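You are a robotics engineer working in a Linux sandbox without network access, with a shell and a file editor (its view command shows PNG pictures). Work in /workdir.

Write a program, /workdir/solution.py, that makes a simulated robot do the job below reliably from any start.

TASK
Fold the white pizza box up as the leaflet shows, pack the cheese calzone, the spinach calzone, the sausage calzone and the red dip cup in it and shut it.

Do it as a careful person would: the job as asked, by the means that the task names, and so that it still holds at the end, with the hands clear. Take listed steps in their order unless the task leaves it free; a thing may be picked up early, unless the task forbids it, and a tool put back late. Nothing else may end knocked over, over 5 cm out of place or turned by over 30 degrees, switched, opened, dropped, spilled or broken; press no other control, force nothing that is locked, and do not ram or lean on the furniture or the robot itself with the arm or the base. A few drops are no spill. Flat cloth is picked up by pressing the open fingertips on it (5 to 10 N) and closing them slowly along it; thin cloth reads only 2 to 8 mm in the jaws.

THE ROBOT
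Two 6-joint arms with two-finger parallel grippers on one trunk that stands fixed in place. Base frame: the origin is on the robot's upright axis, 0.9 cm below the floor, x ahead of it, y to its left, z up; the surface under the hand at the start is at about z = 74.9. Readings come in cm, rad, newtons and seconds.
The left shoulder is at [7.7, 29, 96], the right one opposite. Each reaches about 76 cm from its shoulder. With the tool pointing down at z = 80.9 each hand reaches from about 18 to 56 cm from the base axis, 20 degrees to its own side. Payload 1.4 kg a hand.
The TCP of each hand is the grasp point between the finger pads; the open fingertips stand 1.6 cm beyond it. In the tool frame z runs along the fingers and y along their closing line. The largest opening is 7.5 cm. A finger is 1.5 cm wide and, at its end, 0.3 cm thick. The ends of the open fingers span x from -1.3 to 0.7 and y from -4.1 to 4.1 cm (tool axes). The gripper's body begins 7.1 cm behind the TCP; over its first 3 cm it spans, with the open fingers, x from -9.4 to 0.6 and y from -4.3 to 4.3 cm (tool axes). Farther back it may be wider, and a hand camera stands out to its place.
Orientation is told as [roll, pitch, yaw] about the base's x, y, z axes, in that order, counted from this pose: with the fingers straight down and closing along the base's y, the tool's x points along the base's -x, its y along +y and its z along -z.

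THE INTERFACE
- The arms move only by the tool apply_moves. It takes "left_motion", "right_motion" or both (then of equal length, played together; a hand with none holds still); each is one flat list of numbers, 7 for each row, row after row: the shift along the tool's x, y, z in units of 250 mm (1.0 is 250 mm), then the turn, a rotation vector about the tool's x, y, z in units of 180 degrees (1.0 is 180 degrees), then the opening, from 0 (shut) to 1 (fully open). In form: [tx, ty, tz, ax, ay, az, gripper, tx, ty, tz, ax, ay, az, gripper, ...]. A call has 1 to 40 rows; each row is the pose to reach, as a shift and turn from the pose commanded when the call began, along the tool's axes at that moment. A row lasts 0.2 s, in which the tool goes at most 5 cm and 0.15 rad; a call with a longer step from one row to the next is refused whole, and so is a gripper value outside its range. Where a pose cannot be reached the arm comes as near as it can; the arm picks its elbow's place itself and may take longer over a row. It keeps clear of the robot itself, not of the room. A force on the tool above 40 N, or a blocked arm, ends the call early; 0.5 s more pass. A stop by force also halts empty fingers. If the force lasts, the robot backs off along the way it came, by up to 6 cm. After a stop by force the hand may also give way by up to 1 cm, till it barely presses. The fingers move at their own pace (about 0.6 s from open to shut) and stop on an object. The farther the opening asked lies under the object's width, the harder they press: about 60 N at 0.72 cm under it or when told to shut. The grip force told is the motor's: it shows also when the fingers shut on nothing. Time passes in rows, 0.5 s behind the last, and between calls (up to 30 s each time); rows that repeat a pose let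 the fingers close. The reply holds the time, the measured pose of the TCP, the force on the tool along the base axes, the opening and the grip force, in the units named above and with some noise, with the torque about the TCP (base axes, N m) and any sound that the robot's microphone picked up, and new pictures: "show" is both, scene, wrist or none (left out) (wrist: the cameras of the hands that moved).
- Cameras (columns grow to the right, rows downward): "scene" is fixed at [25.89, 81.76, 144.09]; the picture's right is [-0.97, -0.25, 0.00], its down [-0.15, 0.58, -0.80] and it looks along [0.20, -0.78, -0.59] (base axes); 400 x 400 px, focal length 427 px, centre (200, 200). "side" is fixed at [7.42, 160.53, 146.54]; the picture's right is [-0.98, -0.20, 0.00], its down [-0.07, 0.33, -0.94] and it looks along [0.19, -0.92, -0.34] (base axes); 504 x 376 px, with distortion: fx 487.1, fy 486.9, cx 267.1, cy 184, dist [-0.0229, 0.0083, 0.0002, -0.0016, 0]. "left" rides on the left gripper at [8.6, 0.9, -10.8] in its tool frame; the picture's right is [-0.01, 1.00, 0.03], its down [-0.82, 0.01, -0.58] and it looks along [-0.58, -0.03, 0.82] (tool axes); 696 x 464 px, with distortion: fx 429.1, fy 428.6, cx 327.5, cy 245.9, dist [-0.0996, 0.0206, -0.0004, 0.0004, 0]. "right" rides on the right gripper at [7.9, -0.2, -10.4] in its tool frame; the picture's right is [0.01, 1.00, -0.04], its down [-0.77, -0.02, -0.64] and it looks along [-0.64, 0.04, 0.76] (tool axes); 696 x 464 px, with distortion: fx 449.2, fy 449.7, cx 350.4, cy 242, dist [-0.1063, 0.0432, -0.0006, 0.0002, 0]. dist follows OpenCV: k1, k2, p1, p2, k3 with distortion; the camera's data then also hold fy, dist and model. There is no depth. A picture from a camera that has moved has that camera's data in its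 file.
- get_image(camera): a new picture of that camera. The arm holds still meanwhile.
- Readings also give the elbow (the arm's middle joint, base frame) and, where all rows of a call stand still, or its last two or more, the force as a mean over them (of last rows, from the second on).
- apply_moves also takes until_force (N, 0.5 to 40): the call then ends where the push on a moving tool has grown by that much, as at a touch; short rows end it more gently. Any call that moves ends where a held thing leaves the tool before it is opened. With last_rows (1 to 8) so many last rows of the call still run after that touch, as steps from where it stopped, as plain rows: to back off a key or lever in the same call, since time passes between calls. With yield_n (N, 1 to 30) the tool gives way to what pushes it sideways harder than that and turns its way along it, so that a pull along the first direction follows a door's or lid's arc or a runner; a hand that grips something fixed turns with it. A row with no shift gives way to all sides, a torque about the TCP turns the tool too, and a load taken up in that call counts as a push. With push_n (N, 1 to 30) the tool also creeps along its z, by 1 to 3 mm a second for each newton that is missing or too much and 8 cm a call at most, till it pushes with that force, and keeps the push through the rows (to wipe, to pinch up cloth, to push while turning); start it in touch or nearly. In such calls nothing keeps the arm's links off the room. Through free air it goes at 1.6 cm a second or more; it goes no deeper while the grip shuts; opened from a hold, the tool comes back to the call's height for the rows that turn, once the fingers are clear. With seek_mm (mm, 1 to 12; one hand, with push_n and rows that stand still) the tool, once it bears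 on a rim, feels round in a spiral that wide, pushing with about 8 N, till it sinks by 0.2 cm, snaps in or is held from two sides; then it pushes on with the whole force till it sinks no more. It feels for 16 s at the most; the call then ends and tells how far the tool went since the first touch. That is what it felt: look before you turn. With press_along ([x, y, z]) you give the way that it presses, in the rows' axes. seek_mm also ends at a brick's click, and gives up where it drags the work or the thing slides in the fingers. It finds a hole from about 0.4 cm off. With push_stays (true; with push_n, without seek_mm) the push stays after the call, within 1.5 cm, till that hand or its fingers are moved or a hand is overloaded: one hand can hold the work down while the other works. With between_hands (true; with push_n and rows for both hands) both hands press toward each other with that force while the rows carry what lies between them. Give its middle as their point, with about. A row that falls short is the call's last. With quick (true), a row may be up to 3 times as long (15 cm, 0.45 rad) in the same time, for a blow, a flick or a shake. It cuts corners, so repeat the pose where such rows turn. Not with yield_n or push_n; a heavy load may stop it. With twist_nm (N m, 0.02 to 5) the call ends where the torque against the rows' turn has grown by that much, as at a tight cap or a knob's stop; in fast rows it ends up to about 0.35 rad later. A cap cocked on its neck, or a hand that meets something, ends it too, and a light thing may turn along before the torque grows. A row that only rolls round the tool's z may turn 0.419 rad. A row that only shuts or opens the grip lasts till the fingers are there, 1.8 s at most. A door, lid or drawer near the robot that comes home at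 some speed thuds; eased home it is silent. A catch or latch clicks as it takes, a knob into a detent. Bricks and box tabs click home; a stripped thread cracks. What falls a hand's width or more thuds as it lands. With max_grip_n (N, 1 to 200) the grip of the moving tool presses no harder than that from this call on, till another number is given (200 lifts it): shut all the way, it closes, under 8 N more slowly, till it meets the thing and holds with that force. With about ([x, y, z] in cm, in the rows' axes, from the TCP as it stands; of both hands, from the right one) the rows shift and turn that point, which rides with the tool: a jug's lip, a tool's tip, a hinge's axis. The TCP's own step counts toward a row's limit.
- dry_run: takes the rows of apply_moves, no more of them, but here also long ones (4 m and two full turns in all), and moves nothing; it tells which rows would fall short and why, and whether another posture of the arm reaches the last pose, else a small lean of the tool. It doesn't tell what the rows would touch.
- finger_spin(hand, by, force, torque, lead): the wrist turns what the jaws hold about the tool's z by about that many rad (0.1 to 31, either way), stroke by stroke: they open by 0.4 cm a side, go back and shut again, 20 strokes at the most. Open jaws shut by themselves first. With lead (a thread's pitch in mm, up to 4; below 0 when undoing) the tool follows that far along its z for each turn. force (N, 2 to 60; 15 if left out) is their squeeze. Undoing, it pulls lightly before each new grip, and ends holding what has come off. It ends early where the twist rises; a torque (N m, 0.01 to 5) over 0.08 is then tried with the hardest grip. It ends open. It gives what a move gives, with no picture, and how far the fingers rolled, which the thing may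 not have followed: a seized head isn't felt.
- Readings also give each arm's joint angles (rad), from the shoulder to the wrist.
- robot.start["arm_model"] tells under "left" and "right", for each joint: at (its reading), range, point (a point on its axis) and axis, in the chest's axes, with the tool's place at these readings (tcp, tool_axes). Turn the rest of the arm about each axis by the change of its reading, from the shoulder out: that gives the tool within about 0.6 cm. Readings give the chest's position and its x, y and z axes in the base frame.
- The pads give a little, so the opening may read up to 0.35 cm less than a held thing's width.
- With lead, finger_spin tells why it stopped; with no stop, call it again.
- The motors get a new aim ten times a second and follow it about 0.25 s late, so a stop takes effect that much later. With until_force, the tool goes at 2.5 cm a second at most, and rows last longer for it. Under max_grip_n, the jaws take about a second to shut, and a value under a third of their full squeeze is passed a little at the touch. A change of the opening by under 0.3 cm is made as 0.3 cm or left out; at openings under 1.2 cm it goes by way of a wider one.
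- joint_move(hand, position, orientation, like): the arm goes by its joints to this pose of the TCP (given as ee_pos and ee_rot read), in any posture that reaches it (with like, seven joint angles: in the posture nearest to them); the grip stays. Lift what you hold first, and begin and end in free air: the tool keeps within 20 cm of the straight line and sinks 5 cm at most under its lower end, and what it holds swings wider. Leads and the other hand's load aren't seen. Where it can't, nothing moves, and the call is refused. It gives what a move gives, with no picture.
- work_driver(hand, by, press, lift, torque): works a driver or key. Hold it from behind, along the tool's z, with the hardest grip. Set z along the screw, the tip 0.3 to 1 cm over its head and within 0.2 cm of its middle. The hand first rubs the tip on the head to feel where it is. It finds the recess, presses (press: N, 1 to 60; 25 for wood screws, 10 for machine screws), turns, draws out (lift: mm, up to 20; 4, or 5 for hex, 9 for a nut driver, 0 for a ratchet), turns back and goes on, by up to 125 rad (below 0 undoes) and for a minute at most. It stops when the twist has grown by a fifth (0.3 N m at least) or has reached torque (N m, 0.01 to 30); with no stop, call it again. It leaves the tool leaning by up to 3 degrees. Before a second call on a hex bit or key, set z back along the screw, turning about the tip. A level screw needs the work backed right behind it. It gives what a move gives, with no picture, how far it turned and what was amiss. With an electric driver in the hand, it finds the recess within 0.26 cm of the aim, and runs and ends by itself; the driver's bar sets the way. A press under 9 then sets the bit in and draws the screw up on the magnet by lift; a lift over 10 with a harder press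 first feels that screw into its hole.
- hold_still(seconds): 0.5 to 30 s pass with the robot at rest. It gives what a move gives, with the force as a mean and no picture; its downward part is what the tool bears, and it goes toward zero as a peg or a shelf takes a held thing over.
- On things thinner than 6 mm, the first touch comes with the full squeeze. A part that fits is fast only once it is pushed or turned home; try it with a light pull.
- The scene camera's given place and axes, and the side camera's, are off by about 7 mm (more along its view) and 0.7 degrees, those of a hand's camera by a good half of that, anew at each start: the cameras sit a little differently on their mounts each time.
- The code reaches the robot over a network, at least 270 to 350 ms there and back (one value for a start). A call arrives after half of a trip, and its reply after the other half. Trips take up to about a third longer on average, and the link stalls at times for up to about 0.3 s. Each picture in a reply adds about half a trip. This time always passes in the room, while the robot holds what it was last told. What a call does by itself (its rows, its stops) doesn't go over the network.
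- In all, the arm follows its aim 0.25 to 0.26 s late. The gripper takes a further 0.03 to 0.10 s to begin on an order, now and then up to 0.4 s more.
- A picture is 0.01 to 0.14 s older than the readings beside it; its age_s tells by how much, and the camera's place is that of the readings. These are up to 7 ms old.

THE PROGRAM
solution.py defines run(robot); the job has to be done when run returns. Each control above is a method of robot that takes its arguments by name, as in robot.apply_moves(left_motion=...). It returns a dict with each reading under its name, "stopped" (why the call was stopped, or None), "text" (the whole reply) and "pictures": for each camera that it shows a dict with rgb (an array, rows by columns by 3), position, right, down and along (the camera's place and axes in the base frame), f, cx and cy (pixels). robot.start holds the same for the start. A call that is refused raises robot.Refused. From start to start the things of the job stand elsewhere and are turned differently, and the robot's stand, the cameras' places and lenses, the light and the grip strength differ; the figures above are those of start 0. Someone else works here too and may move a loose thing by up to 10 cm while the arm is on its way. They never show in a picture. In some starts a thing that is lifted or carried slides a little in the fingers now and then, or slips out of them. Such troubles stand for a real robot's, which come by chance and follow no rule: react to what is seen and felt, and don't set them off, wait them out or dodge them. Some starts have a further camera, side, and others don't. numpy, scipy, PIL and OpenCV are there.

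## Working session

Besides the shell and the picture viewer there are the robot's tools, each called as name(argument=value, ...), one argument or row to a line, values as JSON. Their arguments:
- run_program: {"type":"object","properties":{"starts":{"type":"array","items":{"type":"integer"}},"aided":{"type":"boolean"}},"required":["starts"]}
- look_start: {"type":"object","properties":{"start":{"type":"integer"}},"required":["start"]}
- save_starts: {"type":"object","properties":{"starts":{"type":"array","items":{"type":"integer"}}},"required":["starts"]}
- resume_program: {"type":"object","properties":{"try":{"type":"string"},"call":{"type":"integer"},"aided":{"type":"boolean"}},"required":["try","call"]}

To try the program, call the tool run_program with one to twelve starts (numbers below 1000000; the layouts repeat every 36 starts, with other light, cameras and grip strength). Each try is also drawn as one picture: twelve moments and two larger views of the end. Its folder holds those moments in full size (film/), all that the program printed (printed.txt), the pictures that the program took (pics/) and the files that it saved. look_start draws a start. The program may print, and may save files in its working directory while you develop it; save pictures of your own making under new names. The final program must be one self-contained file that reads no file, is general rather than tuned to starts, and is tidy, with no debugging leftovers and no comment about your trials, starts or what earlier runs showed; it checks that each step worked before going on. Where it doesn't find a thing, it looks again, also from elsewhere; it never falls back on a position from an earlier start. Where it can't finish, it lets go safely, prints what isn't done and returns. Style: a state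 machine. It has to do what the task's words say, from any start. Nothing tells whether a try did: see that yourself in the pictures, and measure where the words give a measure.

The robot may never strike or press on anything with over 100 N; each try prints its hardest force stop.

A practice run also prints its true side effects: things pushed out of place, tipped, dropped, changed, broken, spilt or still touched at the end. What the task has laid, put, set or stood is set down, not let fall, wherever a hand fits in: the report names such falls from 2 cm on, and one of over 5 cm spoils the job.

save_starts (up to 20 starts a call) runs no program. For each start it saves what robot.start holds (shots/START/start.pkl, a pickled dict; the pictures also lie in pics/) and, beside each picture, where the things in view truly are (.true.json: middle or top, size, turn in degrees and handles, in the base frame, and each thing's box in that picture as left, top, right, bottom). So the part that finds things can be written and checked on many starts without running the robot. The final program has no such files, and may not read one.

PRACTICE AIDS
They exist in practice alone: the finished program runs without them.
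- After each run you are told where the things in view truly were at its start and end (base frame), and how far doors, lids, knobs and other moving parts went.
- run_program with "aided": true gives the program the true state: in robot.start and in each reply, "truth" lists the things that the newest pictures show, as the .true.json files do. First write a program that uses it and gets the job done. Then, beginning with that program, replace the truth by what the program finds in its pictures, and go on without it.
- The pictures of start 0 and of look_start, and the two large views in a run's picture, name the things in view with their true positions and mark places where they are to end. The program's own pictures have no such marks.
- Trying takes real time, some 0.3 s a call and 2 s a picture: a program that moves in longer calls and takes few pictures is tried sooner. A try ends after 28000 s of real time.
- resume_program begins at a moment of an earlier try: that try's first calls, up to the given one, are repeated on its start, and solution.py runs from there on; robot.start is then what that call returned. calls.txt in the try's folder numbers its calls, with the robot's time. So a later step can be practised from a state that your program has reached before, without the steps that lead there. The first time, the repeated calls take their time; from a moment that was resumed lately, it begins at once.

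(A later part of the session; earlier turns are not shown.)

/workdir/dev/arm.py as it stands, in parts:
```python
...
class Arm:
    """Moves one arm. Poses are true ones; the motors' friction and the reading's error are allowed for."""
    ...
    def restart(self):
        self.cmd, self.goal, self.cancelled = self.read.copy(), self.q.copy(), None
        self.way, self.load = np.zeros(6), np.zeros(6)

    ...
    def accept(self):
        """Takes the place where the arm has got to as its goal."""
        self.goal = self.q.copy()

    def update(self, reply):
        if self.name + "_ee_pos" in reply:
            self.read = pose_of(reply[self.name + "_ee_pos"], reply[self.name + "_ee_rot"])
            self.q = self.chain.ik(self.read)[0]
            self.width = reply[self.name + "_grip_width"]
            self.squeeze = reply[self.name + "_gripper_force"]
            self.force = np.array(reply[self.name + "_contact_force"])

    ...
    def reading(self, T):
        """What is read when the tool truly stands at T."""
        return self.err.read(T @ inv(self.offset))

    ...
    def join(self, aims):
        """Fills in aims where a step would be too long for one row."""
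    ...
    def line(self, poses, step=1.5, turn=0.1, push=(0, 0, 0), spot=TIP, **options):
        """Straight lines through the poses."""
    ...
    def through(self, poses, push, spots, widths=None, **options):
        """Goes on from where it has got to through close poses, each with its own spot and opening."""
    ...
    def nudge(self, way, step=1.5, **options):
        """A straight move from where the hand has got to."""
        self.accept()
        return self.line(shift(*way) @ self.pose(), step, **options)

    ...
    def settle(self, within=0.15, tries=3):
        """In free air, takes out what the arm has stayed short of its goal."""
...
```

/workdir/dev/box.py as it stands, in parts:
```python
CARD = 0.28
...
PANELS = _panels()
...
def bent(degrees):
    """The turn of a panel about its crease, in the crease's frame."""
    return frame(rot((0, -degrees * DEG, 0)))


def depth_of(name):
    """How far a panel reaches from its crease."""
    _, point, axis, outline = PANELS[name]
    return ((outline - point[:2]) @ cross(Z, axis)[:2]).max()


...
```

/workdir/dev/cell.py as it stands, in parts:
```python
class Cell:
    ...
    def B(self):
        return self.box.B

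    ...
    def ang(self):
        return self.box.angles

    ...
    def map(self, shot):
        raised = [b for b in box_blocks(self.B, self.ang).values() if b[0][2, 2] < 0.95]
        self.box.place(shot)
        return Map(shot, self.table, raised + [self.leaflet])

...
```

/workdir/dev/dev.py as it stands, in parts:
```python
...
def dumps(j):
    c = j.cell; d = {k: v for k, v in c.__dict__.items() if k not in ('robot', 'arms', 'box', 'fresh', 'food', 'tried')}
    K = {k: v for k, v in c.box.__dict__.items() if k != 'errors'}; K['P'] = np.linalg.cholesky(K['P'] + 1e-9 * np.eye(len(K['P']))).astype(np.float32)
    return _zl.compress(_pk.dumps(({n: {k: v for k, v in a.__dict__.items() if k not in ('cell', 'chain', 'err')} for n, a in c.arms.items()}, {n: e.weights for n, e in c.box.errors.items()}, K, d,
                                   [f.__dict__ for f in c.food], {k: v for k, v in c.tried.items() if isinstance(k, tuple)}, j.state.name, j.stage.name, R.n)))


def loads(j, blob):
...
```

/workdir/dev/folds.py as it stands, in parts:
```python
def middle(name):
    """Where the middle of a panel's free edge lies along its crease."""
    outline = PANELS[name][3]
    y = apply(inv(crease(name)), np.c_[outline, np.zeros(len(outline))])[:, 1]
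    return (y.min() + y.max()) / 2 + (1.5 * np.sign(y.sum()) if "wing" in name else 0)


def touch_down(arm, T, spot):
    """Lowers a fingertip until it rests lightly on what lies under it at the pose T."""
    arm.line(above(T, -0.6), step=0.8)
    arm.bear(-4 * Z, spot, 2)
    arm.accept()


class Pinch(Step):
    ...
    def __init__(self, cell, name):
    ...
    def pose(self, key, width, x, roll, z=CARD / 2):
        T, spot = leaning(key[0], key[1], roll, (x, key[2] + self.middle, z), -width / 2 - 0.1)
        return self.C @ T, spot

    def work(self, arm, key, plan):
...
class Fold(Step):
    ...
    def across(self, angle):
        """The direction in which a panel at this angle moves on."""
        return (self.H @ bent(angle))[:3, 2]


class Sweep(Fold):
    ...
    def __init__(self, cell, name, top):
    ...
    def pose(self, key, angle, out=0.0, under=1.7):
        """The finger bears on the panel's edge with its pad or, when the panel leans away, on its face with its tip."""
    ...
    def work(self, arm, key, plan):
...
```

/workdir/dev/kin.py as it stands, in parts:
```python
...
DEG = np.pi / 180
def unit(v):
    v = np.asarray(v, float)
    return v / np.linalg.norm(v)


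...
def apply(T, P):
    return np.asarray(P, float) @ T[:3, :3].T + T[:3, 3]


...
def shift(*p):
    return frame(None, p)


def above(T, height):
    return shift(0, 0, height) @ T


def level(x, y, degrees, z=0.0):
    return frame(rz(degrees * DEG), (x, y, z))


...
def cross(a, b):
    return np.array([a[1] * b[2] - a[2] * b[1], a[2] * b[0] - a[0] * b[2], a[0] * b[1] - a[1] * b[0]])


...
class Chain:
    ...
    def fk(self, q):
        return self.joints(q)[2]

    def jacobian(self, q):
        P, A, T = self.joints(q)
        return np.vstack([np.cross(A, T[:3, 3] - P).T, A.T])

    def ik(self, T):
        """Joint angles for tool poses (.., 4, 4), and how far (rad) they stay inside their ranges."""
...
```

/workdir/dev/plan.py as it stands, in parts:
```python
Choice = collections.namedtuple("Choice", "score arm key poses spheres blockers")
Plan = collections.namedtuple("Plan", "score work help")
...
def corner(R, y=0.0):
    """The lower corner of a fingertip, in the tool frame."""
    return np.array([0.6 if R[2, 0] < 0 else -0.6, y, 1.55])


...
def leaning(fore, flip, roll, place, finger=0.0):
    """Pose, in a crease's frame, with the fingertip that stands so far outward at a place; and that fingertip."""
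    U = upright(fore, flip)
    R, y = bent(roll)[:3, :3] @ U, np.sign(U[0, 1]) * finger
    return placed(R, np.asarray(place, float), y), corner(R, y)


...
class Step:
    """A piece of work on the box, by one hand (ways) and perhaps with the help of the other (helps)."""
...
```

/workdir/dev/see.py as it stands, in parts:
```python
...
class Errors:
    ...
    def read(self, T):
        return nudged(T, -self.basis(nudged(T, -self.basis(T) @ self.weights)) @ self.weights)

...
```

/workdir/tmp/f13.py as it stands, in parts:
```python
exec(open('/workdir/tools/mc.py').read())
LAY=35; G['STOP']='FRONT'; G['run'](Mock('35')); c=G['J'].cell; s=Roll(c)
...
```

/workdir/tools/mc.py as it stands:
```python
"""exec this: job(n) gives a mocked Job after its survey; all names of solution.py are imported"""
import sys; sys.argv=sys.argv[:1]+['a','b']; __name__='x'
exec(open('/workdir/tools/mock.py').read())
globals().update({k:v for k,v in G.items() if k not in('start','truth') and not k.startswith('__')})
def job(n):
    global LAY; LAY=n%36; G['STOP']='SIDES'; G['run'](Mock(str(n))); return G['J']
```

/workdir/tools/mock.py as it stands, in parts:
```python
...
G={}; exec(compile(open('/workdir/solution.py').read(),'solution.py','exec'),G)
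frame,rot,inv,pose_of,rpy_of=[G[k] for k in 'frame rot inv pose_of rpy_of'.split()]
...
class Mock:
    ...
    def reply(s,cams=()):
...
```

```bash
cd /workdir && ./ln 087; cat dev/lid.py
```

```text
== 087_start32
[367] bear [-10.6   3.5 -10.4   6.6] [ 6.  0. 18.] 0.84 25 57.9 121.2
[369] bear [-10.6   3.5 -10.5   6.5] [ 1. -1. 18.] 1.26 1 64.5 111.3
[371] bear [-10.7   3.4 -10.5   6.4] [ 2. -1. 20.] 0.86 30 70.2 109.9
[372]   heard click, click
[373] bear [-10.7   3.3 -10.6   6.3] [-0. -1. 22.] 1.26 0 80.2 98.9
[374] bear [-10.7   3.5 -10.5   6.5] [1. 0. 4.] 1.26 0 80.2 98.9
[376] end [-10.8  11.3 -10.7  14.2] [-1.  1. -2.] 4.96 0 79.8 99.3
[376] END FRONT faults 0 cpu 0
def lid_slope(cell):
    """The direction in which the lid's far edge lies from the back crease."""
    return cell.ang["back"] + 0.79 * cell.ang["lid"]


class LidStep(Step):
    """Work on the lid, while the other hand holds the base down between the food."""

    STATION = (40, 7, 178)

    def __init__(self, cell):
        super().__init__(cell, "lid")
        self.C = crease("back")
        food = moved(inv(cell.B), np.vstack([f.spheres(cell.table) for f in cell.food]))
        spots = np.array([[(x, y, CARD / 2, 0)] for x in np.arange(-6, 6.1, 0.5) for y in np.arange(-3, 1.1, 0.5)])
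        self.spot = apply(inv(crease("front")), spots[gap_between(spots, food).argmax(), 0, :3])
        self.helps = Ways(itertools.product(range(-30, 31, 10), (1, -1)), lambda fore, flip: 0.005 * abs(fore),
                          self.helping, 0, family("back"), 0.2)

    def helping(self, fore, flip):
        return [crease("front") @ leaning(fore, flip, -18, self.spot + z * Z)[0] for z in (0, 7)]

    def hold(self, choice):
        self.approach(choice.arm, choice.poses[-1], 0)
        T = self.cell.B @ choice.poses[-2]
        choice.arm.line(above(T, 3.5))
        choice.arm.settle(0.3)
        press(choice.arm, T, 14)


class LiftLid(LidStep):
    """Lifts the lid and the back wall by a wing, so that they stay high enough for a finger to get under them."""

    def __init__(self, cell):
        super().__init__(cell)
        self.ways = Ways(itertools.product((1, -1), (29, 26), (1, -1), (-20, 0), (0, 10, 20, 35)),
                         lambda wing, y, flip, first, last: 0.02 * (29 - y) + 0.004 * (first + 20) + 0.01 * (35 - last),
                         lambda *key: [above(self.pose(key, 0), 5)] + [self.pose(key, t) for t in (0, 0.5, 1)], 3.5, PANELS)

    def pose(self, key, share):
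        name = "wing+" if key[0] > 0 else "wing-"
        place = apply(unfold({"back": share * (50 + key[4] / 2), name: 92})[name], (12.1 * key[0], key[1], 0))
        lean = np.interp(share, (0, 1), key[3:])
        return aim(place, (0, np.tan(lean * DEG), -1), (0, key[2], 0), np.array([0, 0, 0.8]))

    def work(self, arm, key, plan):
        cell = self.cell
        self.approach(arm, plan.work.poses[0], 3.5)
        arm.line(cell.B @ self.pose(key, 0), step=1)
        arm.settle(0.3)
        arm.jaws(0, 6, max_grip_n=8)
        if arm.width < 0.08:
            raise Fault("the wing is not between the fingers")
        for a, b in ((0, 1), (1, 0.5)):
            arm.line([cell.B @ self.pose(key, t) for t in np.linspace(a, b, 10)[1:]], step=2.5, loose=True)
        arm.jaws(3.5, max_grip_n=200)
        arm.rise(0, -6 * arm.pose()[:3, 2])
        cell.ang["back"] = 16


class ShutLid(LidStep):
    """Swings the lid over with shut fingers, tucks its flap in with the other hand and presses it home.

    The hand's path is told by the lid's slope, the sum of the two creases' angles.
    """

    def __init__(self, cell):
        slope = lid_slope(cell)
        self.start = start = min(slope / 0.93, 135) - 15 * (slope > 45)
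        super().__init__(cell)

        def poses(*key):
            return ([above(self.pose(key, start, 3), z) for z in (7, 0)]
                    + [self.pose(key, a) for a in (60, 100, 140, 183) if a > start])

        self.ways = Ways(itertools.product(range(-30, 31, 10), (1, -1), (-4, 0, 4), (13, 11.5, 10)),
                         lambda fore, flip, u, reach: 0.004 * abs(fore) + 0.02 * abs(u) + 0.03 * (13 - reach),
                         poses, 0, PANELS)

    def helping(self, fore, flip):
        return ([self.tucking((fore, flip), *place) for place in ((1.5, 5.8), (-4, 7.5), (-0.5, 4))]
                + super().helping(fore, flip) * int(self.start < 100))

    def tucking(self, key, depth, height):
        return crease("front") @ leaning(*key, -40, (-depth, 0, height))[0]

    def pose(self, key, angle, out=0.0):
        lean, back = np.interp(angle, (100, 180), (40, 15)), min(0.8 * angle, 90)
        # The fingers rub down the upright lid as they push it, which keeps the box from tipping.
        reach = np.interp(angle, (70, 100, 150), (15.8, key[3] + 3, key[3]))
        P = bent(back) @ shift(5.3, 0, 0) @ bent(angle - back)
        p = apply(P, (reach, 0, -0.3))
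        if angle < 95 - lean:
            edge, along = apply(P, (20.3, 0, -0.3)), bent(95 - lean)[:3, 0]
            p = edge - along * min(20.3 - reach, edge[2] / along[2] - np.clip(edge[2] - 1.5, 0, 1))
        return self.C @ leaning(key[0], key[1], -lean, p + (out, key[2], 0))[0]

    def follow(self, arm, key, start, end, step=2.5, force=0.0):
        angles = np.linspace(start, end, int(abs(end - start) / 5) + 2)[1:]
        arm.accept()
        arm.line([self.cell.B @ self.pose(key, a) for a in angles], step, push=-force * Z)

    def hold(self, choice):
        if self.start < 100:
            super().hold(choice)

    def work(self, arm, key, plan):
        cell, helper = self.cell, arm.other
        self.approach(arm, plan.work.poses[0], 0)
        self.get_under(arm, key)
        if self.start < 100:
            self.follow(arm, key, self.start, 105)
            helper.rise(0, -9 * helper.pose()[:3, 2])
            cell.ang.update(back=80, lid=25)
        helper.go(cell.B @ plan.help.poses[1], 0)
        helper.line([cell.B @ self.tucking(plan.help.key, depth, 4) for depth in (-2, -0.5)], step=1)
        self.follow(arm, key, max(self.start, 105), 150, 1.5)
        helper.line([cell.B @ self.tucking(plan.help.key, *place) for place in ((-3, 4.5), (-4, 7.5))])
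        helper.settle(0.3)
        self.follow(arm, key, 150, 166, 1.2)
        cell.ang.update(back=90, lid=74)
        self.tuck(arm, key, plan.help.key)
        for angle in (177, 180, 183):
            self.follow(arm, key, angle - 3, angle, 0.4, 4)
        arm.bear(-15 * Z)
        self.follow(arm, key, 180, 135)
        cell.box.loosen(1, 2)

    def get_under(self, arm, key):
        """Brings the fingertips under the lid's far edge, along the table if that is low."""
        cell, out = self.cell, self.H[:3, 0]
        T = cell.B @ self.pose(key, self.start, 3)
        tip = apply(T, corner(T[:3, :3]))
        on_table = tip[2] < cell.table + 0.6 and cell.inland(tip) > 1
        arm.line(above(T, 2 * on_table))
        arm.settle(0.3)
        if on_table:
            touch_down(arm, above(T, cell.table - tip[2]), TIP)
            arm.nudge(0.3 * Z)
        arm.line(shift(*-3 * out) @ arm.target(), 0.5)

    def tuck(self, arm, key, grip):
        """The other hand pushes the flap in over the front wall and goes down with it."""
        helper, B = arm.other, self.cell.B
        for height, start, end in ((7.5, 166, 168), (6.6, 168, 172), (5.8, 172, 175)):
            helper.line(B @ self.tucking(grip, 1.3, height), step=0.5, push=4 * B[:3, 1])
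            self.follow(arm, key, start, end, 0.4, 4 * (end > 170))
        helper.line([B @ self.tucking(grip, depth, 6.6) for depth in (0, -4)])
```

```bash
cd /workdir && cat > tools/qs.py <<'P'
"""exec this: quasi-static arm + one creased panel, for trying sweep controllers"""
exec(open('/workdir/tools/mc.py').read())
import math
G['Arm'].aims=_a
J=job(0); cell=J.cell; cell.confirm_box=lambda:None; cell.food=[]; cell.inland=lambda P:20+0*np.asarray(P)[...,0]
class Phys(Mock):
    def setup(s,h,q,H,depth,th,rng):
        s.h,s.depth,s.th,s.th0,s.peak=h,depth,th,th,th; s.q[h]=q.copy(); s.T[h]=s.cmd[h]=s.ch[h].fk(q); s.w[h]=7.5
        s.Hi=shift(rng.normal(0.2,.3),0,rng.normal(0.1,.3))@inv(H); s.k=.41*rng.uniform(.8,1.25); s.mu=rng.uniform(.55,.85); s.fr=rng.uniform(.7,1.3,6); s.ft=np.zeros(2); s.tt=np.zeros(2); s.flex=np.zeros(3); s.log=[]; s.fmax=0
    def apply_moves(s,show='none',**kw):
        h=s.h; ch=s.ch[h]; R=np.array(kw[h+'_motion']).reshape(-1,7); K=Arm.STIFF*100; qa=ch.ik(s.cmd[h])[0]; q=s.q[h]; dt=.002
        for r in list(R)+[R[-1]]*3:
            D=frame(rot(r[3:6]*np.pi),r[:3]*25); qb=ch.ik(s.cmd[h]@D)[0]
            for part in range(2):
                T=s.Hi@ch.fk(q); Jf=ch.jacobian(q); dead=s.fr*(Arm.DEAD+.00055*np.abs(Jf[2])); sg=np.sign(T[0,1])
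                c=corner(T[:3,:3],sg*3.9)-(0,0,.1); p0=apply(T,c); Jw=s.Hi[:3,:3]@Jf[3:]; Jp=s.Hi[:3,:3]@Jf[:3]+np.cross(Jw.T,T[:3,:3]@c).T
                n=sg*T[:3,1]; ux,uz=unit(np.array([-n[2],n[0]])); q0=q.copy(); Ju=np.cross(Jw.T,(ux,0,uz)).T; Ji=Jp+np.cross(Jw.T,-7.8*n).T; zi=p0[2]-7.8*n[2]
                for i in range(50):
                    qc=qa+(qb-qa)*(part*50+i+1)/100+Arm.SAG; p=p0+Jp@(q-q0)+s.flex; x,z=p[0],p[2]
                    a=math.radians(s.th); ex,ez=math.cos(a),math.sin(a); L=s.depth-.14
                    t=(L*ex-x)*ux+(L*ez-z)*uz; d1=-(L*ex-x)*uz+(L*ez-z)*ux
                    rr=x*ex+z*ez; d2=x*ez-z*ex
                    if t>0 and ex*uz-ez*ux>0: d,nx,nz,rr=d1,uz,-ux,L
                    elif rr<L: d,nx,nz,t=d2,ez,-ex,0
                    else: nx,nz=x-L*ex,z-L*ez; d=math.hypot(nx,nz); nx/=d; nz/=d; t=0; rr=L
                    N=max(0,60*(.29-d)) if d>-.3 else 0
                    m=math.hypot(*s.ft)
                    if m>s.mu*N: s.ft*=s.mu*N/m
                    f=np.array([N*nx-s.ft[0]*nz,s.ft[1],N*nz+s.ft[0]*nx]); Jc=Jp+t*Ju
                    Nt=max(0,-60*z); m=math.hypot(*s.tt)
                    if m>.6*Nt: s.tt*=.6*Nt/m
                    e=qc-q+(f@Jc+np.array([s.tt[0],s.tt[1],Nt])@Jp+max(0,60*(.29-zi-Ji[2]@(q-q0)))*Ji[2])/K
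                    dq=(e-np.clip(e,-dead,dead))*dt/.15; q=q+dq
                    dth=(-(rr*ex*f[2]-rr*ez*f[0])-s.k*(s.th-s.th0))*dt*8; dth=min(dth,172-s.th); s.th+=dth; s.th0=max(s.th0,.6*(s.th-20)); s.peak=max(s.peak,s.th)
                    df=(.04*f-s.flex)*.02; s.flex+=df; vp=Jp@dq+df; v=Jc@dq+df; w=math.radians(dth)*rr
                    s.ft-=40*np.array([-(v[0]+w*ez)*nz+(v[2]-w*ex)*nx,v[1]]); s.tt-=40*vp[:2]; s.fmax=max(s.fmax,N)
            qa=qb
        s.q[h]=q; s.cmd[h]=s.cmd[h]@D; s.T[h]=ch.fk(q); s.log.append(f'{s.th:.0f} x{x:.1f} z{z:.1f} r{math.hypot(x,z):.1f} N{N:.0f} t{s.ft[0]:.0f},{s.ft[1]:.0f}')
        return s.reply()
PH=Phys('0'); cell.robot=PH
CASES_=[('wing+','right',(-40,1,0,-3,-5),(43,14.5,177)),('wing+','right',(-40,1,0,-10,-10),(43,14.5,177)),('wing+','left',(30,-1,0,-10,-10),(42.4,12,178)),('wing+','left',(30,-1,0,-20,-20),(47.3,18,177)),
        ('wing+','right',(-30,1,0,-20,-20),(43,14.5,177)),
        ('wing-','right',(40,-1,0,-3,-5),(39.5,14.5,170)),('wing-','right',(20,1,-3,-10,-10),(38.3,9.4,174)),('flap','right',(0,-1,0,-20,-20),(42,15,177)),('flap','right',(20,-1,0,-20,-20),(43,15,177)),
        ('side+','left',(20,1,0,-20,-20),(43,10,177)),('side+','left',(20,1,-6,-10,-10),(41,8,177)),('side-','left',(-40,1,0,-10,-10),(43,8,177)),('side-','left',(-20,-1,0,-3,-5),(39,15,177)),('side-','right',(40,-1,-6,-10,-10),(43,0,177))]
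TOPS={'wing':170,'flap':153,'side':174}
def trial(case,start,seed,cls=None,show=False):
    name,h,key,st=case; rng=np.random.default_rng(seed); cell.box.B=level(*st,cell.B[2,3]); cell.ang.update(dict.fromkeys(PANELS,0.0)); cell.ang[name]=start+rng.normal(0,1.5)
    s=object.__new__(cls or G['Sweep']); Step.__init__(s,cell,name); s.top,s.start,s.depth,s.middle=TOPS[name.rstrip('+-')],cell.ang[name],depth_of(name),middle(name)
    P=[above(s.pose(key,start,1.2)[0],6),above(s.pose(key,80,3.5)[0],6)]; arm=cell.arms[h]; q=arm.chain.ik(arm.reading(cell.B@P[0]))[0]
    T=cell.B@s.pose(key,90)[0]; PH.setup(h,q,arm.reading(T)@inv(T)@s.H,s.depth,start,rng); arm.update(PH.reply()); arm.restart(); arm.trim*=0; arm.grip=1; s.approach=lambda *a:None
    try: s.work(arm,key,Plan(0,Choice(0,arm,key,P,0,0),None))
    except Fault as e: PH.log.append(str(e))
    if show: print(*PH.log,sep='\n')
    return PH.peak,len(PH.log),PH.fmax
def table(n=8,cls=None,cases=None,starts=(18,68)):
    import multiprocessing as mp
    global _c; _c=cls; cases=cases or CASES_
    with mp.Pool(2) as p: pass
    jobs=[(c,a,i) for c in cases for a in starts for i in range(n)]
    r,w=os.pipe()
    if os.fork()==0: os.write(w,pickle.dumps([trial(*j,cls) for j in jobs[1::2]])); os._exit(0)
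    res=[None]*len(jobs); res[::2]=[trial(*j,cls) for j in jobs[::2]]; os.wait(); res[1::2]=pickle.loads(os.read(r,1<<16)); res=np.array(res).reshape(len(cases),len(starts),n,3)
    for c,x in zip(cases,res): print(c[0],c[1][0],*c[2],'|',' | '.join(' '.join(f'{v:.0f}' for v in sorted(y[:,0])) for y in x),f'| calls {x[...,1].mean():.0f} F{x[...,2].max():.0f}')
    ok=res[...,0]>np.array([min(TOPS[c[0].rstrip('+-')]-12,160) for c in cases])[:,None,None]; print('ok',ok.mean((0,2)))
P
./mk x3; time python3 - <<'P'
exec(open('/workdir/tools/qs.py').read())
print(trial(CASES_[0],18,0,show=True)); table(6)
P
```

```text
Traceback (most recent call last):
  File "<stdin>", line 2, in <module>
  File "<string>", line 51, in trial
  File "solution.py", line 1859, in work
    self.swing(arm, start, self.top, pose, lambda a: self.across(a) * np.interp(a, (0, 70, 110, 170), (1.5, 4, 6.5, 11))
    ~~~~~~~~~~^^^^^^^^^^^^^^^^^^^^^^^^^^^^^^^^^^^^^^^^^^^^^^^^^^^^^^^^^^^^^^^^^^^^^^^^^^^^^^^^^^^^^^^^^^^^^^^^^^^^^^^^^^
  File "solution.py", line 2753, in wrapped
    def wrapped(*a, **k): return g(f, *a, **k)
                                 ~^^^^^^^^^^^^
  File "solution.py", line 2773, in g
    n = R.n; r = f(s, *a, **k); R.notes.append(f'sw{r:.0f}/{R.n - n}'); return r
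                                ^^^^^^^
  File "solution.py", line 2744, in __getattr__
    f = getattr(s._r, name)
AttributeError: 'Mock' object has no attribute 'notes'

real	0m1.308s
user	0m1.437s
sys	0m0.067s
```

```bash
cd /workdir && sed -i "s/^PH=Phys('0'); cell.robot=PH/PH=Phys('0'); cell.robot=PH; G['R'].notes=[]/; /multiprocessing/d; /mp.Pool/d" tools/qs.py; export OMP_NUM_THREADS=1; time python3 - <<'P'
exec(open('/workdir/tools/qs.py').read())
print(trial(CASES_[0],18,0,show=True)); table(6)
P
```

```text
18 x5.6 z3.8 r6.8 N0 t0,-0
18 x5.6 z-0.0 r5.6 N0 t0,0
18 x5.6 z-0.1 r5.6 N0 t0,-0
23 x4.1 z0.6 r4.1 N4 t2,-0
58 x2.4 z2.4 r3.4 N5 t3,2
89 x0.3 z3.3 r3.3 N5 t-2,-1
112 x-1.1 z3.1 r3.2 N6 t-4,-1
132 x-2.0 z2.5 r3.2 N7 t-4,-1
151 x-2.6 z1.6 r3.1 N8 t-2,-1
79 x4.5 z9.1 r10.1 N0 t-0,0
(np.float64(151.33771374217437), 10, np.float64(8.708506881460268))
wing+ r -40 1 0 -3 -5 | 147 151 156 156 161 165 | 146 154 154 155 160 161 | calls 10 F12
wing+ r -40 1 0 -10 -10 | 149 156 156 159 161 162 | 148 154 157 159 160 162 | calls 10 F12
wing+ l 30 -1 0 -10 -10 | 146 153 154 155 160 162 | 146 153 155 156 161 162 | calls 10 F12
wing+ l 30 -1 0 -20 -20 | 129 143 155 158 161 162 | 147 152 159 164 164 165 | calls 11 F13
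wing+ r -30 1 0 -20 -20 | 127 147 155 156 156 163 | 149 158 160 160 162 164 | calls 11 F13
wing- r 40 -1 0 -3 -5 | 144 150 154 157 158 166 | 120 144 146 149 154 154 | calls 13 F16
wing- r 20 1 -3 -10 -10 | 143 150 151 153 156 166 | 119 143 148 150 153 154 | calls 13 F15
flap r 0 -1 0 -20 -20 | 128 141 144 147 148 150 | 131 145 145 145 146 147 | calls 10 F12
flap r 20 -1 0 -20 -20 | 130 141 146 148 148 149 | 131 145 145 145 145 147 | calls 10 F12
side+ l 20 1 0 -20 -20 | 123 136 146 160 161 166 | 128 134 135 158 172 172 | calls 9 F12
side+ l 20 1 -6 -10 -10 | 124 141 144 160 163 172 | 132 135 135 159 172 172 | calls 9 F12
side- l -40 1 0 -10 -10 | 18 18 18 18 18 18 | 143 162 163 167 172 172 | calls 5 F16
side- l -20 -1 0 -3 -5 | 155 157 169 170 172 172 | 147 162 162 166 170 172 | calls 10 F14
side- r 40 -1 -6 -10 -10 | 154 167 168 170 172 172 | 147 162 163 167 169 172 | calls 10 F16
ok [0.405 0.524]
real	0m37.160s
user	1m5.652s
sys	0m0.099s
```

```bash
cd /workdir && sed -i "s/rng.normal(0.1,.3))@inv(H); s.k=.41\*rng.uniform(.8,1.25); s.mu=rng.uniform(.55,.85)/rng.normal(0.2,.35))@inv(H); s.k=.41*rng.uniform(.6,1.3); s.mu=rng.uniform(.45,.85)/; s/(-40,1,0,-10,-10),(43,8,177)/(-40,1,0,-10,-10),(40,12,177)/" tools/qs.py; cat > tmp/v1.py <<'P'
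exec(open('/workdir/tools/qs.py').read())
def make(lead=14,ahead=10,deep=2.1,down=1.5,kk=.36,inward=0.,shiftx=.5,steer=False,cal=1,low=0,hor=0):
    class S(Sweep):
        def swing(self, arm, start, end, pose, push, lead=20, steer=False):
            B, H, grid = self.cell.B, self.H, np.arange(start, end + 8)
            track = np.array([apply(inv(self.C) @ T, spot) * (1, 0, 1) for T, spot, _ in map(pose, grid)])
            angle, extra, bias, stuck = start, 0.0, np.zeros(3), 0
            for _ in range(30):
                to, force = min(angle + lead, end + 4), push(angle + ahead)
                poses, spots, widths = zip(*map(pose, np.linspace(angle, to, 4)[1:]))
                arm.through([shift(*H[:3, :3] @ bias) @ B @ T for T in poses], force + extra * unit(force), spots, widths, hold=0)
                tip = spots[-1] * (1, arm.width / max(widths[-1], 0.1), 1)
                off = track - apply(inv(H) @ arm.pose(), tip) * (1, 0, 1)
                k = np.linalg.norm(off, axis=1).argmin()
                stuck = (stuck + 1) * (extra == 9 and grid[k] < angle + 2)
                angle, bias = grid[k], steer * np.clip(0.9 * bias + 0.5 * off[k], -0.8, 0.8)
                extra = np.clip(extra + np.clip((to - angle - 0.3*lead) / (0.4*lead), -1, 1.5), low, 9)
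                if angle >= end - 5 or stuck == 3:
                    break
            return angle
        def work(self, arm, key, plan):
            cell = self.cell
            start, out = cell.ang[self.name], self.H[:3, 0]
            height = self.depth * np.sin(start * DEG)
            T, spot, _ = self.pose(key, start, 1.2, height)
            T = cell.B @ T
            arm.line(above(T, height + 2))
            arm.settle(0.5)
            touch_down(arm, T, spot)
            high = cal*np.clip(apply(arm.pose(), spot)[2] - cell.table, -0.8, 0.8)
            under = min(height, deep)
            def pose(angle):
                T, spot, w = self.pose(key, angle, np.interp(angle - start, (10, 60), (0, -shiftx)), np.interp(angle, (55, 85), (under, deep)))
                return above(T, high), spot, w
            def push(a):
                strain = min(a - start, 0.4 * a + 12)
                lever = np.interp(a, (85 + key[4], 100 + key[4]), (self.depth, self.depth - deep + .3))
                return self.across(a) * kk * strain / lever - out * np.interp(a, (40, 70,100,130,160), (6.5, hor/2,hor,hor,0)) - Z * np.interp(a, (50, 65, 85, 100), (0, down, down, 0)) + inward*self.across(a+90)*(a>90)
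            arm.line(cell.B @ pose(start)[0], 0.4, push=-np.interp(start, (30, 60), (5, 0)) * out - (height < deep) * Z, spot=spot)
            self.swing(arm, start, self.top, pose, push, lead, steer)
    return S
P
export OMP_NUM_THREADS=1; time python3 - <<'P'
exec(open('/workdir/tmp/v1.py').read())
TOPS['wing']=178
table(6); print(trial(CASES_[0],18,0,make(),show=True)); table(6,make())
P
```

```text
wing+ r -40 1 0 -3 -5 | 120 141 151 163 169 172 | 132 136 142 150 150 172 | calls 10 F13
wing+ r -40 1 0 -10 -10 | 105 131 136 140 150 153 | 116 132 136 142 152 172 | calls 9 F13
wing+ l 30 -1 0 -10 -10 | 108 140 149 165 167 169 | 131 136 141 152 166 172 | calls 10 F13
wing+ l 30 -1 0 -20 -20 | 121 123 142 148 172 172 | 105 130 135 153 168 172 | calls 10 F14
wing+ r -30 1 0 -20 -20 | 102 123 127 137 151 172 | 113 135 138 148 154 172 | calls 10 F13
wing- r 40 -1 0 -3 -5 | 140 163 167 172 172 172 | 120 160 166 167 172 172 | calls 11 F15
wing- r 20 1 -3 -10 -10 | 141 161 165 167 172 172 | 122 162 166 167 172 172 | calls 10 F15
flap r 0 -1 0 -20 -20 | 126 142 145 154 156 159 | 129 150 152 153 155 155 | calls 9 F12
flap r 20 -1 0 -20 -20 | 127 139 144 148 151 159 | 130 136 146 153 156 158 | calls 9 F12
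side+ l 20 1 0 -20 -20 | 106 127 129 139 155 158 | 107 128 132 133 140 158 | calls 9 F12
side+ l 20 1 -6 -10 -10 | 107 129 131 133 135 158 | 112 131 134 137 140 157 | calls 9 F12
side- l -40 1 0 -10 -10 | 152 152 157 162 162 164 | 147 153 158 167 172 172 | calls 9 F14
side- l -20 -1 0 -3 -5 | 152 156 159 163 164 165 | 149 153 164 168 172 172 | calls 9 F13
side- r 40 -1 -6 -10 -10 | 151 152 165 168 169 172 | 143 156 167 172 172 172 | calls 10 F14
ok [0.452 0.44 ]
18 x5.6 z4.0 r6.9 N0 t0,-0
18 x5.6 z-0.0 r5.6 N0 t0,0
18 x5.6 z-0.0 r5.6 N0 t0,0
21 x4.1 z0.3 r4.1 N4 t2,-0
41 x3.3 z1.5 r3.7 N6 t4,2
76 x1.1 z2.9 r3.1 N3 t2,1
92 x0.1 z2.9 r2.9 N4 t3,0
114 x-1.0 z2.7 r2.9 N5 t-1,-1
133 x-1.8 z2.2 r2.8 N6 t-1,-1
150 x-2.3 z1.5 r2.8 N7 t-1,-1
168 x-2.6 z0.7 r2.7 N8 t1,-2
(np.float64(167.7553120331686), 11, np.float64(8.335924074370594))
wing+ r -40 1 0 -3 -5 | 154 165 167 168 169 172 | 122 155 159 160 165 170 | calls 14 F16
wing+ r -40 1 0 -10 -10 | 153 159 161 172 172 172 | 125 152 158 159 161 170 | calls 14 F16
wing+ l 30 -1 0 -10 -10 | 141 154 159 168 172 172 | 81 128 153 158 161 166 | calls 14 F17
wing+ l 30 -1 0 -20 -20 | 151 153 157 161 172 172 | 80 126 157 158 163 169 | calls 14 F35
wing+ r -30 1 0 -20 -20 | 150 160 161 164 164 166 | 126 160 165 165 166 167 | calls 15 F35
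wing- r 40 -1 0 -3 -5 | 122 162 163 164 167 168 | 118 153 154 158 159 161 | calls 17 F16
wing- r 20 1 -3 -10 -10 | 120 149 155 165 169 172 | 116 152 153 157 159 160 | calls 17 F34
flap r 0 -1 0 -20 -20 | 126 144 144 145 146 151 | 122 140 141 145 146 149 | calls 13 F35
flap r 20 -1 0 -20 -20 | 114 137 146 147 148 151 | 121 141 142 144 145 146 | calls 13 F35
side+ l 20 1 0 -20 -20 | 154 167 168 170 170 172 | 156 162 166 170 172 172 | calls 14 F35
side+ l 20 1 -6 -10 -10 | 159 165 167 169 170 172 | 157 162 165 169 172 172 | calls 14 F34
side- l -40 1 0 -10 -10 | 159 161 161 164 168 172 | 140 161 165 165 169 170 | calls 16 F35
side- l -20 -1 0 -3 -5 | 158 163 166 168 172 172 | 146 161 164 164 166 168 | calls 16 F15
side- r 40 -1 -6 -10 -10 | 159 160 165 165 165 172 | 133 158 163 165 169 172 | calls 16 F35
ok [0.738 0.536]
real	1m30.262s
user	2m30.262s
sys	0m0.128s
```

```bash
cd /workdir && export OMP_NUM_THREADS=1; python3 - <<'P'
exec(open('/workdir/tmp/v1.py').read())
TOPS['wing']=178
for c,a in ((5,18),(2,68)):
  r=[trial(CASES_[c],a,i,make())[0] for i in range(6)]; i=np.argmin(r); rng=np.random.default_rng(i); print(i,rng.normal(.2,.3),rng.normal(.2,.35),rng.uniform(.6,1.3),rng.uniform(.45,.85)); trial(CASES_[c],a,i,make()); print(*PH.log,sep='; ')
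P
```

```text
1 0.3036752576194358 0.4875663502254054 0.7009117289037436 0.8294597788548975
18 x6.0 z4.0 r7.2 N0 t0,0; 18 x6.0 z0.0 r6.0 N0 t0,0; 18 x6.0 z-0.0 r6.0 N0 t0,-0; 19 x4.2 z-0.0 r4.2 N2 t1,0; 31 x3.7 z0.8 r3.8 N5 t2,1; 50 x2.8 z1.9 r3.4 N5 t1,0; 61 x2.2 z2.3 r3.2 N5 t-0,1; 67 x1.8 z2.6 r3.1 N5 t1,0; 75 x1.2 z2.7 r3.0 N6 t2,-0; 85 x0.4 z2.6 r2.6 N6 t3,-0; 86 x0.3 z2.6 r2.6 N8 t3,0; 87 x0.3 z2.6 r2.6 N9 t4,0; 96 x-0.2 z2.6 r2.6 N10 t4,0; 100 x-0.3 z2.6 r2.6 N11 t5,0; 109 x-0.8 z2.4 r2.6 N12 t5,0; 108 x-0.6 z2.3 r2.4 N11 t7,0; 122 x-1.2 z2.1 r2.5 N13 t3,0; 103 x-0.3 z1.9 r2.0 N10 t6,2; 114 x-0.8 z1.9 r2.1 N13 t2,1; 108 x-0.5 z1.9 r2.0 N12 t6,0; 115 x-0.8 z1.8 r2.0 N14 t4,1; 113 x-0.7 z1.8 r2.0 N14 t6,0; 118 x-0.9 z1.8 r2.0 N15 t5,1; 115 x-0.8 z1.8 r1.9 N14 t7,1; 118 x-0.9 z1.7 r2.0 N15 t6,1; 115 x-0.8 z1.8 r1.9 N15 t7,1; 118 x-0.9 z1.7 r1.9 N15 t6,1; 115 x-0.8 z1.8 r1.9 N15 t7,1; 118 x-0.9 z1.7 r1.9 N15 t7,1; 115 x-0.8 z1.8 r1.9 N15 t7,1; 117 x-0.8 z1.7 r1.9 N15 t7,1; 116 x-0.8 z1.7 r1.9 N15 t7,1
3 0.8122757364155548 -0.6944827609599635 1.160892125644478 0.6828648144257471
68 x1.8 z6.5 r6.7 N0 t-0,0; 68 x1.9 z-0.0 r1.9 N0 t-0,0; 68 x1.9 z-0.1 r1.9 N0 t-0,0; 74 x1.1 z2.0 r2.3 N1 t-0,-0; 81 x0.6 z2.0 r2.1 N2 t1,0; 81 x0.5 z1.7 r1.8 N3 t1,0; 81 x0.4 z1.4 r1.4 N4 t1,0; 81 x0.4 z1.1 r1.1 N4 t2,0; 81 x0.3 z0.8 r0.9 N5 t2,1; 81 x0.3 z0.5 r0.6 N6 t2,1; 81 x0.2 z-0.0 r0.2 N6 t2,1; 80 x0.2 z-0.0 r0.2 N5 t1,1; 80 x0.2 z-0.0 r0.2 N5 t1,1; 81 x0.2 z-0.0 r0.2 N5 t1,1
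```

```bash
cd /workdir && python3 - <<'P'
s=open('tools/qs.py').read()
s=s.replace("elif rr<L: d,nx,nz,t=d2,ez,-ex,0","elif rr<.15: d,nx,nz,t,rr=x,1,0,0,0\n                    elif rr<L: d,nx,nz,t=d2,ez,-ex,0")
s=s.replace("if t>0 and ex*uz-ez*ux>0: d","if t>0 and ex*uz-ez*ux>0 and d1<(d2 if rr>.15 else x): d")
s=s.replace("df=(.04*f-s.flex)","df=(s.give*f-s.flex)").replace("s.fmax=0","s.fmax=0; s.give=rng.uniform(.02,.07)",1)
open('tools/qs.py','w').write(s)
P
cat > tmp/v1.py <<'P'
exec(open('/workdir/tools/qs.py').read())
def make(lead=14,ahead=10,deep=1.9,kk=.36,inward=0.,steer=False,low=0,give=.045):
    class S(Sweep):
        def swing(self, arm, start, end, pose, push, lead=20, steer=False):
            B, H, grid = self.cell.B, self.H, np.arange(start, end + 8)
            track = np.array([apply(inv(self.C) @ T, spot) * (1, 0, 1) for T, spot, _ in map(pose, grid)])
            angle, extra, bias, stuck = start, 0.0, np.zeros(3), 0
            for _ in range(30):
                to, force = min(angle + lead, end + 4), push(angle + 5)
                poses, spots, widths = zip(*map(pose, np.linspace(angle, to, 4)[1:]))
                more = extra * unit(force)
                arm.through([shift(*H[:3, :3] @ bias + give * more) @ B @ T for T in poses], force + more, spots, widths, hold=0)
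                tip = spots[-1] * (1, arm.width / max(widths[-1], 0.1), 1)
                off = track - apply(inv(H) @ shift(*-give * more) @ arm.pose(), tip) * (1, 0, 1)
                k = np.linalg.norm(off, axis=1).argmin()
                stuck = (stuck + 1) * (extra == 9 and grid[k] < angle + 2)
                angle, bias = grid[k], steer * np.clip(0.9 * bias + 0.5 * off[k], -0.8, 0.8)
                extra = np.clip(extra + np.clip((to - angle - 0.3*lead) / (0.4*lead), -1, 1.5), low, 9)
                if angle >= end - 5 or stuck == 3:
                    break
            return angle
        def work(self, arm, key, plan):
            cell = self.cell
            start, out = cell.ang[self.name], self.H[:3, 0]
            height = self.depth * np.sin(start * DEG)
            under = min(height, 2.6)
            T, spot, _ = self.pose(key, start, 1.2, under)
            T = cell.B @ T
            arm.line(above(T, under + 2))
            arm.settle(0.5)
            touch_down(arm, above(T, under - height), spot)
            if start < 60:
                arm.line(cell.B @ self.pose(key, start, 0, height)[0], 0.4, push=-5 * out - Z, spot=spot)
                self.swing(arm, start, 70, lambda a: self.pose(key, a, np.interp(a, (35, 70), (0, -0.6)), height), lambda a: self.across(a) * np.interp(a, (0, 70), (1.5, 3)) - out * np.interp(a, (35, 70), (6.5, 0)))
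                arm.accept()
                touch_down(arm, self.H @ leaning(key[0], key[1], key[3], (1, key[2] + self.middle, -CARD / 2), 3.75)[0], spot)
            p = apply(inv(self.H) @ arm.pose(), spot)
            arm.nudge(-(p[0] + 0.3) * out, 0.4, push=-5 * out - Z, spot=spot)
            p = apply(inv(self.H) @ arm.pose(), spot)
            miss = self.C[:3, :3] @ np.clip((p[0] - CARD / 2 + 6 * give, 0, p[2] + CARD / 2), -1.3, 1.3)
            def force(a):
                return (self.C @ bent(a))[:3, 2] * kk * min(a - start, 0.4 * a + 12) / (self.depth - deep)
            def pose(angle):
                T, spot, w = self.pose(key, angle, 0, deep)
                return shift(*miss + give * force(angle)) @ T, spot, w
            first = 88 + key[3]
            arm.accept()
            arm.line([arm.pose(), cell.B @ shift(*miss) @ self.pose(key, first, 0.3, deep)[0]], 0.8, push=-1.5 * out + .7 * Z, spot=spot)
            self.swing(arm, first, self.top, pose, lambda a: cell.B[:3, :3] @ force(a + ahead - 5) + inward * self.across(a + 90), lead, steer)
    return S
P
export OMP_NUM_THREADS=1; time python3 - <<'P'
exec(open('/workdir/tmp/v1.py').read())
TOPS['wing']=176; TOPS['side']=166
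print(trial(CASES_[0],18,0,make()),*PH.log,sep='; '); table(6,make())
P
```

```text
(np.float64(169.71023678669516), 14, np.float64(8.94103772834767)); 18 x5.6 z4.0 r6.9 N0 t0,-0; 18 x5.6 z-0.0 r5.6 N0 t0,0; 18 x5.6 z-0.0 r5.6 N0 t0,0; 24 x4.1 z0.6 r4.1 N4 t2,-0; 63 x2.0 z2.6 r3.3 N4 t2,2; 85 x0.6 z3.3 r3.4 N3 t-2,-1; 63 x2.1 z0.1 r2.1 N2 t1,1; 62 x2.2 z0.0 r2.2 N2 t1,1; 89 x0.2 z0.3 r0.4 N6 t3,1; 77 x1.1 z2.7 r2.9 N2 t-1,-0; 107 x-0.6 z2.7 r2.8 N5 t-3,-0; 128 x-1.5 z2.2 r2.7 N6 t-2,-1; 149 x-2.1 z1.5 r2.6 N7 t-2,-1; 170 x-2.5 z0.6 r2.5 N8 t-1,-1
wing+ r -40 1 0 -3 -5 | 99 161 162 170 172 172 | 154 163 171 172 172 172 | calls 13 F16
wing+ r -40 1 0 -10 -10 | 103 165 166 172 172 172 | 155 162 166 171 171 172 | calls 14 F16
wing+ l 30 -1 0 -10 -10 | 100 156 161 171 172 172 | 160 166 166 172 172 172 | calls 14 F16
wing+ l 30 -1 0 -20 -20 | 121 161 161 172 172 172 | 157 166 170 172 172 172 | calls 16 F16
wing+ r -30 1 0 -20 -20 | 159 160 167 172 172 172 | 156 164 172 172 172 172 | calls 16 F16
wing- r 40 -1 0 -3 -5 | 69 158 165 166 168 172 | 155 165 167 170 171 171 | calls 13 F20
wing- r 20 1 -3 -10 -10 | 82 162 164 172 172 172 | 145 165 168 172 172 172 | calls 15 F19
flap r 0 -1 0 -20 -20 | 133 144 150 150 156 162 | 135 144 146 149 150 162 | calls 14 F34
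flap r 20 -1 0 -20 -20 | 130 144 150 155 156 162 | 132 145 150 152 158 163 | calls 14 F34
side+ l 20 1 0 -20 -20 | 155 157 166 167 168 172 | 153 162 163 166 168 170 | calls 15 F12
side+ l 20 1 -6 -10 -10 | 154 159 159 161 168 172 | 149 156 156 161 167 169 | calls 14 F12
side- l -40 1 0 -10 -10 | 153 157 163 164 167 169 | 157 159 162 163 163 172 | calls 15 F14
side- l -20 -1 0 -3 -5 | 74 150 158 167 169 170 | 156 157 161 161 165 171 | calls 13 F14
side- r 40 -1 -6 -10 -10 | 157 159 163 165 165 166 | 158 159 159 163 168 172 | calls 15 F14
ok [0.821 0.881]
real	0m49.637s
user	1m24.749s
sys	0m0.211s
```

```bash
cd /workdir && export OMP_NUM_THREADS=1; python3 - <<'P'
exec(open('/workdir/tmp/v1.py').read())
TOPS['wing']=178
for c,a in ((5,18),(0,18)):
  r=[trial(CASES_[c],a,i,make())[0] for i in range(6)]; i=np.argmin(r); trial(CASES_[c],a,i,make()); print(i,PH.k,PH.mu,PH.give,*PH.log,sep='; ')
P
```

```text
1; 0.5182623913283889; 0.5747325808041942; 0.04690716566096391; 18 x6.0 z4.0 r7.2 N0 t0,0; 18 x6.0 z0.0 r6.0 N0 t0,0; 18 x6.0 z-0.0 r6.0 N0 t0,-0; 19 x4.2 z-0.0 r4.2 N4 t1,1; 42 x3.3 z1.5 r3.6 N5 t1,0; 69 x1.7 z2.6 r3.1 N5 t-1,0; 35 x3.8 z0.9 r3.9 N3 t1,-0; 32 x3.9 z0.6 r4.0 N2 t1,1; 59 x2.5 z1.9 r3.2 N7 t3,-1; 29 x1.8 z4.3 r4.6 N0 t0,-0; 29 x-2.9 z2.2 r3.7 N0 t0,0; 29 x-3.3 z-0.2 r3.3 N0 t-0,-0
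1; 0.5182623913283889; 0.5747325808041942; 0.04690716566096391; 18 x6.0 z3.9 r7.1 N0 t0,-0; 18 x5.9 z-0.0 r5.9 N0 t0,0; 18 x5.9 z-0.0 r5.9 N0 t0,0; 24 x4.0 z0.7 r4.1 N4 t1,0; 47 x3.0 z2.1 r3.7 N6 t2,2; 72 x1.4 z3.1 r3.4 N5 t-2,-0; 43 x3.4 z0.3 r3.4 N4 t2,1; 41 x3.5 z0.3 r3.5 N2 t-0,1; 80 x1.0 z1.0 r1.5 N6 t3,1; 59 x2.4 z3.0 r3.9 N2 t-1,-0; 87 x0.4 z3.6 r3.6 N7 t1,1; 98 x-0.3 z3.5 r3.5 N8 t3,1; 96 x-0.2 z2.9 r2.9 N9 t5,1; 87 x0.3 z2.1 r2.1 N8 t4,-1; 87 x0.2 z1.3 r1.4 N8 t4,-1; 87 x0.3 z0.0 r0.3 N5 t3,1
```

```bash
cd /workdir && python3 - <<'P'
s=open('tmp/v1.py').read()
i=s.index("            touch_down(arm, above(T, under - height), spot)"); j=s.index("            miss = self.C")
s=s[:i]+'''            if height < 2.6: touch_down(arm, T, spot)
            else: arm.line(T, step=0.8); arm.settle(0.2)
            arm.line(cell.B @ self.pose(key, start, 0, under)[0], 0.4, push=-np.interp(start, (30, 60), (5, 0)) * out - (height < 2.6) * Z, spot=spot)
            if start < 70: self.swing(arm, start, 85, lambda a: self.pose(key, a, np.interp(a, (35, 70), (0, -0.4)), under), lambda a: self.across(a) * np.interp(a - start, (0, 50), (1.5, 3)) - out * np.interp(a, (35, 70), (6.5, 0)))
            arm.accept()
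            root = self.H @ leaning(key[0], key[1], key[4], (0.5, key[2] + self.middle, -0.8), 3.75)[0]
            arm.line([above(root, 2.8), root], 0.7, push=-2.5 * out - 3 * Z, spot=spot)
            p = apply(inv(self.H) @ arm.pose(), spot)
            arm.nudge(-max(p[0] + 0.3, 0.3) * out - 0.2 * Z, 0.4, push=-6 * out - 3 * Z, spot=spot, hold=2)
            p = apply(inv(self.H) @ arm.pose(), spot)
'''+s[j:]
s=s.replace("p[2] + CARD / 2), -1.3","p[2] + CARD / 2 + 3 * give), -1.3").replace("first = 88 + key[3]","first = min(88 + key[4], 90)")
open('tmp/v1.py','w').write(s)
s=open('tools/qs.py').read()
s=s.replace("df=(s.give*f-s.flex)","df=(s.give*(f+(s.tt[0],s.tt[1],Nt))-s.flex)")
open('tools/qs.py','w').write(s)
P
export OMP_NUM_THREADS=1; time python3 - <<'P'
exec(open('/workdir/tmp/v1.py').read())
TOPS['wing']=182; TOPS['side']=166
print(trial(CASES_[5],18,1,make()),*PH.log,sep='; '); table(8,make())
P
```

```text
(np.float64(166.97243979121495), 23, np.float64(18.43246821235825)); 18 x6.0 z4.0 r7.2 N0 t0,0; 18 x6.0 z0.0 r6.0 N0 t0,0; 18 x6.0 z-0.0 r6.0 N0 t-0,-0; 19 x4.2 z-0.0 r4.2 N4 t2,1; 41 x3.3 z1.4 r3.6 N5 t1,0; 67 x1.8 z2.6 r3.1 N5 t-1,0; 77 x1.1 z2.9 r3.1 N5 t-3,1; 56 x2.4 z0.3 r2.4 N5 t3,-0; 84 x0.4 z-0.0 r0.4 N6 t3,0; 68 x1.7 z2.2 r2.8 N3 t-2,0; 85 x0.4 z2.4 r2.5 N8 t1,-1; 86 x0.3 z2.4 r2.4 N9 t2,-1; 89 x0.1 z2.4 r2.4 N10 t2,-1; 97 x-0.2 z2.4 r2.4 N11 t2,-1; 104 x-0.5 z2.3 r2.4 N12 t2,-1; 111 x-0.8 z2.2 r2.4 N13 t3,-1; 117 x-1.0 z2.1 r2.3 N13 t4,-2; 125 x-1.3 z2.0 r2.3 N14 t3,-2; 131 x-1.5 z1.8 r2.3 N15 t4,-1; 140 x-1.8 z1.5 r2.3 N16 t3,-1; 146 x-1.9 z1.3 r2.3 N16 t5,-2; 157 x-2.1 z0.9 r2.3 N17 t4,-1; 167 x-2.2 z0.5 r2.3 N18 t4,-1
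wing+ r -40 1 0 -3 -5 | 159 165 165 172 172 172 172 172 | 167 171 172 172 172 172 172 172 | calls 17 F19
wing+ r -40 1 0 -10 -10 | 100 171 172 172 172 172 172 172 | 167 172 172 172 172 172 172 172 | calls 18 F19
wing+ l 30 -1 0 -10 -10 | 151 165 168 168 172 172 172 172 | 161 167 169 172 172 172 172 172 | calls 20 F24
wing+ l 30 -1 0 -20 -20 | 155 163 170 172 172 172 172 172 | 167 170 171 172 172 172 172 172 | calls 21 F24
wing+ r -30 1 0 -20 -20 | 109 170 172 172 172 172 172 172 | 170 172 172 172 172 172 172 172 | calls 19 F22
wing- r 40 -1 0 -3 -5 | 160 167 170 172 172 172 172 172 | 131 135 172 172 172 172 172 172 | calls 20 F24
wing- r 20 1 -3 -10 -10 | 164 172 172 172 172 172 172 172 | 131 164 172 172 172 172 172 172 | calls 20 F24
flap r 0 -1 0 -20 -20 | 131 136 148 151 152 153 157 160 | 137 139 144 150 151 152 154 159 | calls 16 F34
flap r 20 -1 0 -20 -20 | 132 136 146 148 149 150 154 156 | 138 147 147 149 149 150 157 163 | calls 17 F34
side+ l 20 1 0 -20 -20 | 159 159 163 164 166 166 170 172 | 161 162 166 167 168 168 172 172 | calls 17 F13
side+ l 20 1 -6 -10 -10 | 155 159 161 165 167 171 172 172 | 157 163 165 165 169 169 172 172 | calls 16 F13
side- l -40 1 0 -10 -10 | 158 159 160 161 161 167 169 171 | 159 159 160 161 164 166 167 171 | calls 16 F15
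side- l -20 -1 0 -3 -5 | 155 158 161 164 166 170 171 172 | 158 161 162 162 163 169 172 172 | calls 16 F15
side- r 40 -1 -6 -10 -10 | 156 158 160 162 164 166 167 172 | 154 159 160 160 163 169 170 172 | calls 17 F14
ok [0.92  0.946]
real	1m16.475s
user	2m20.317s
sys	0m0.092s
```

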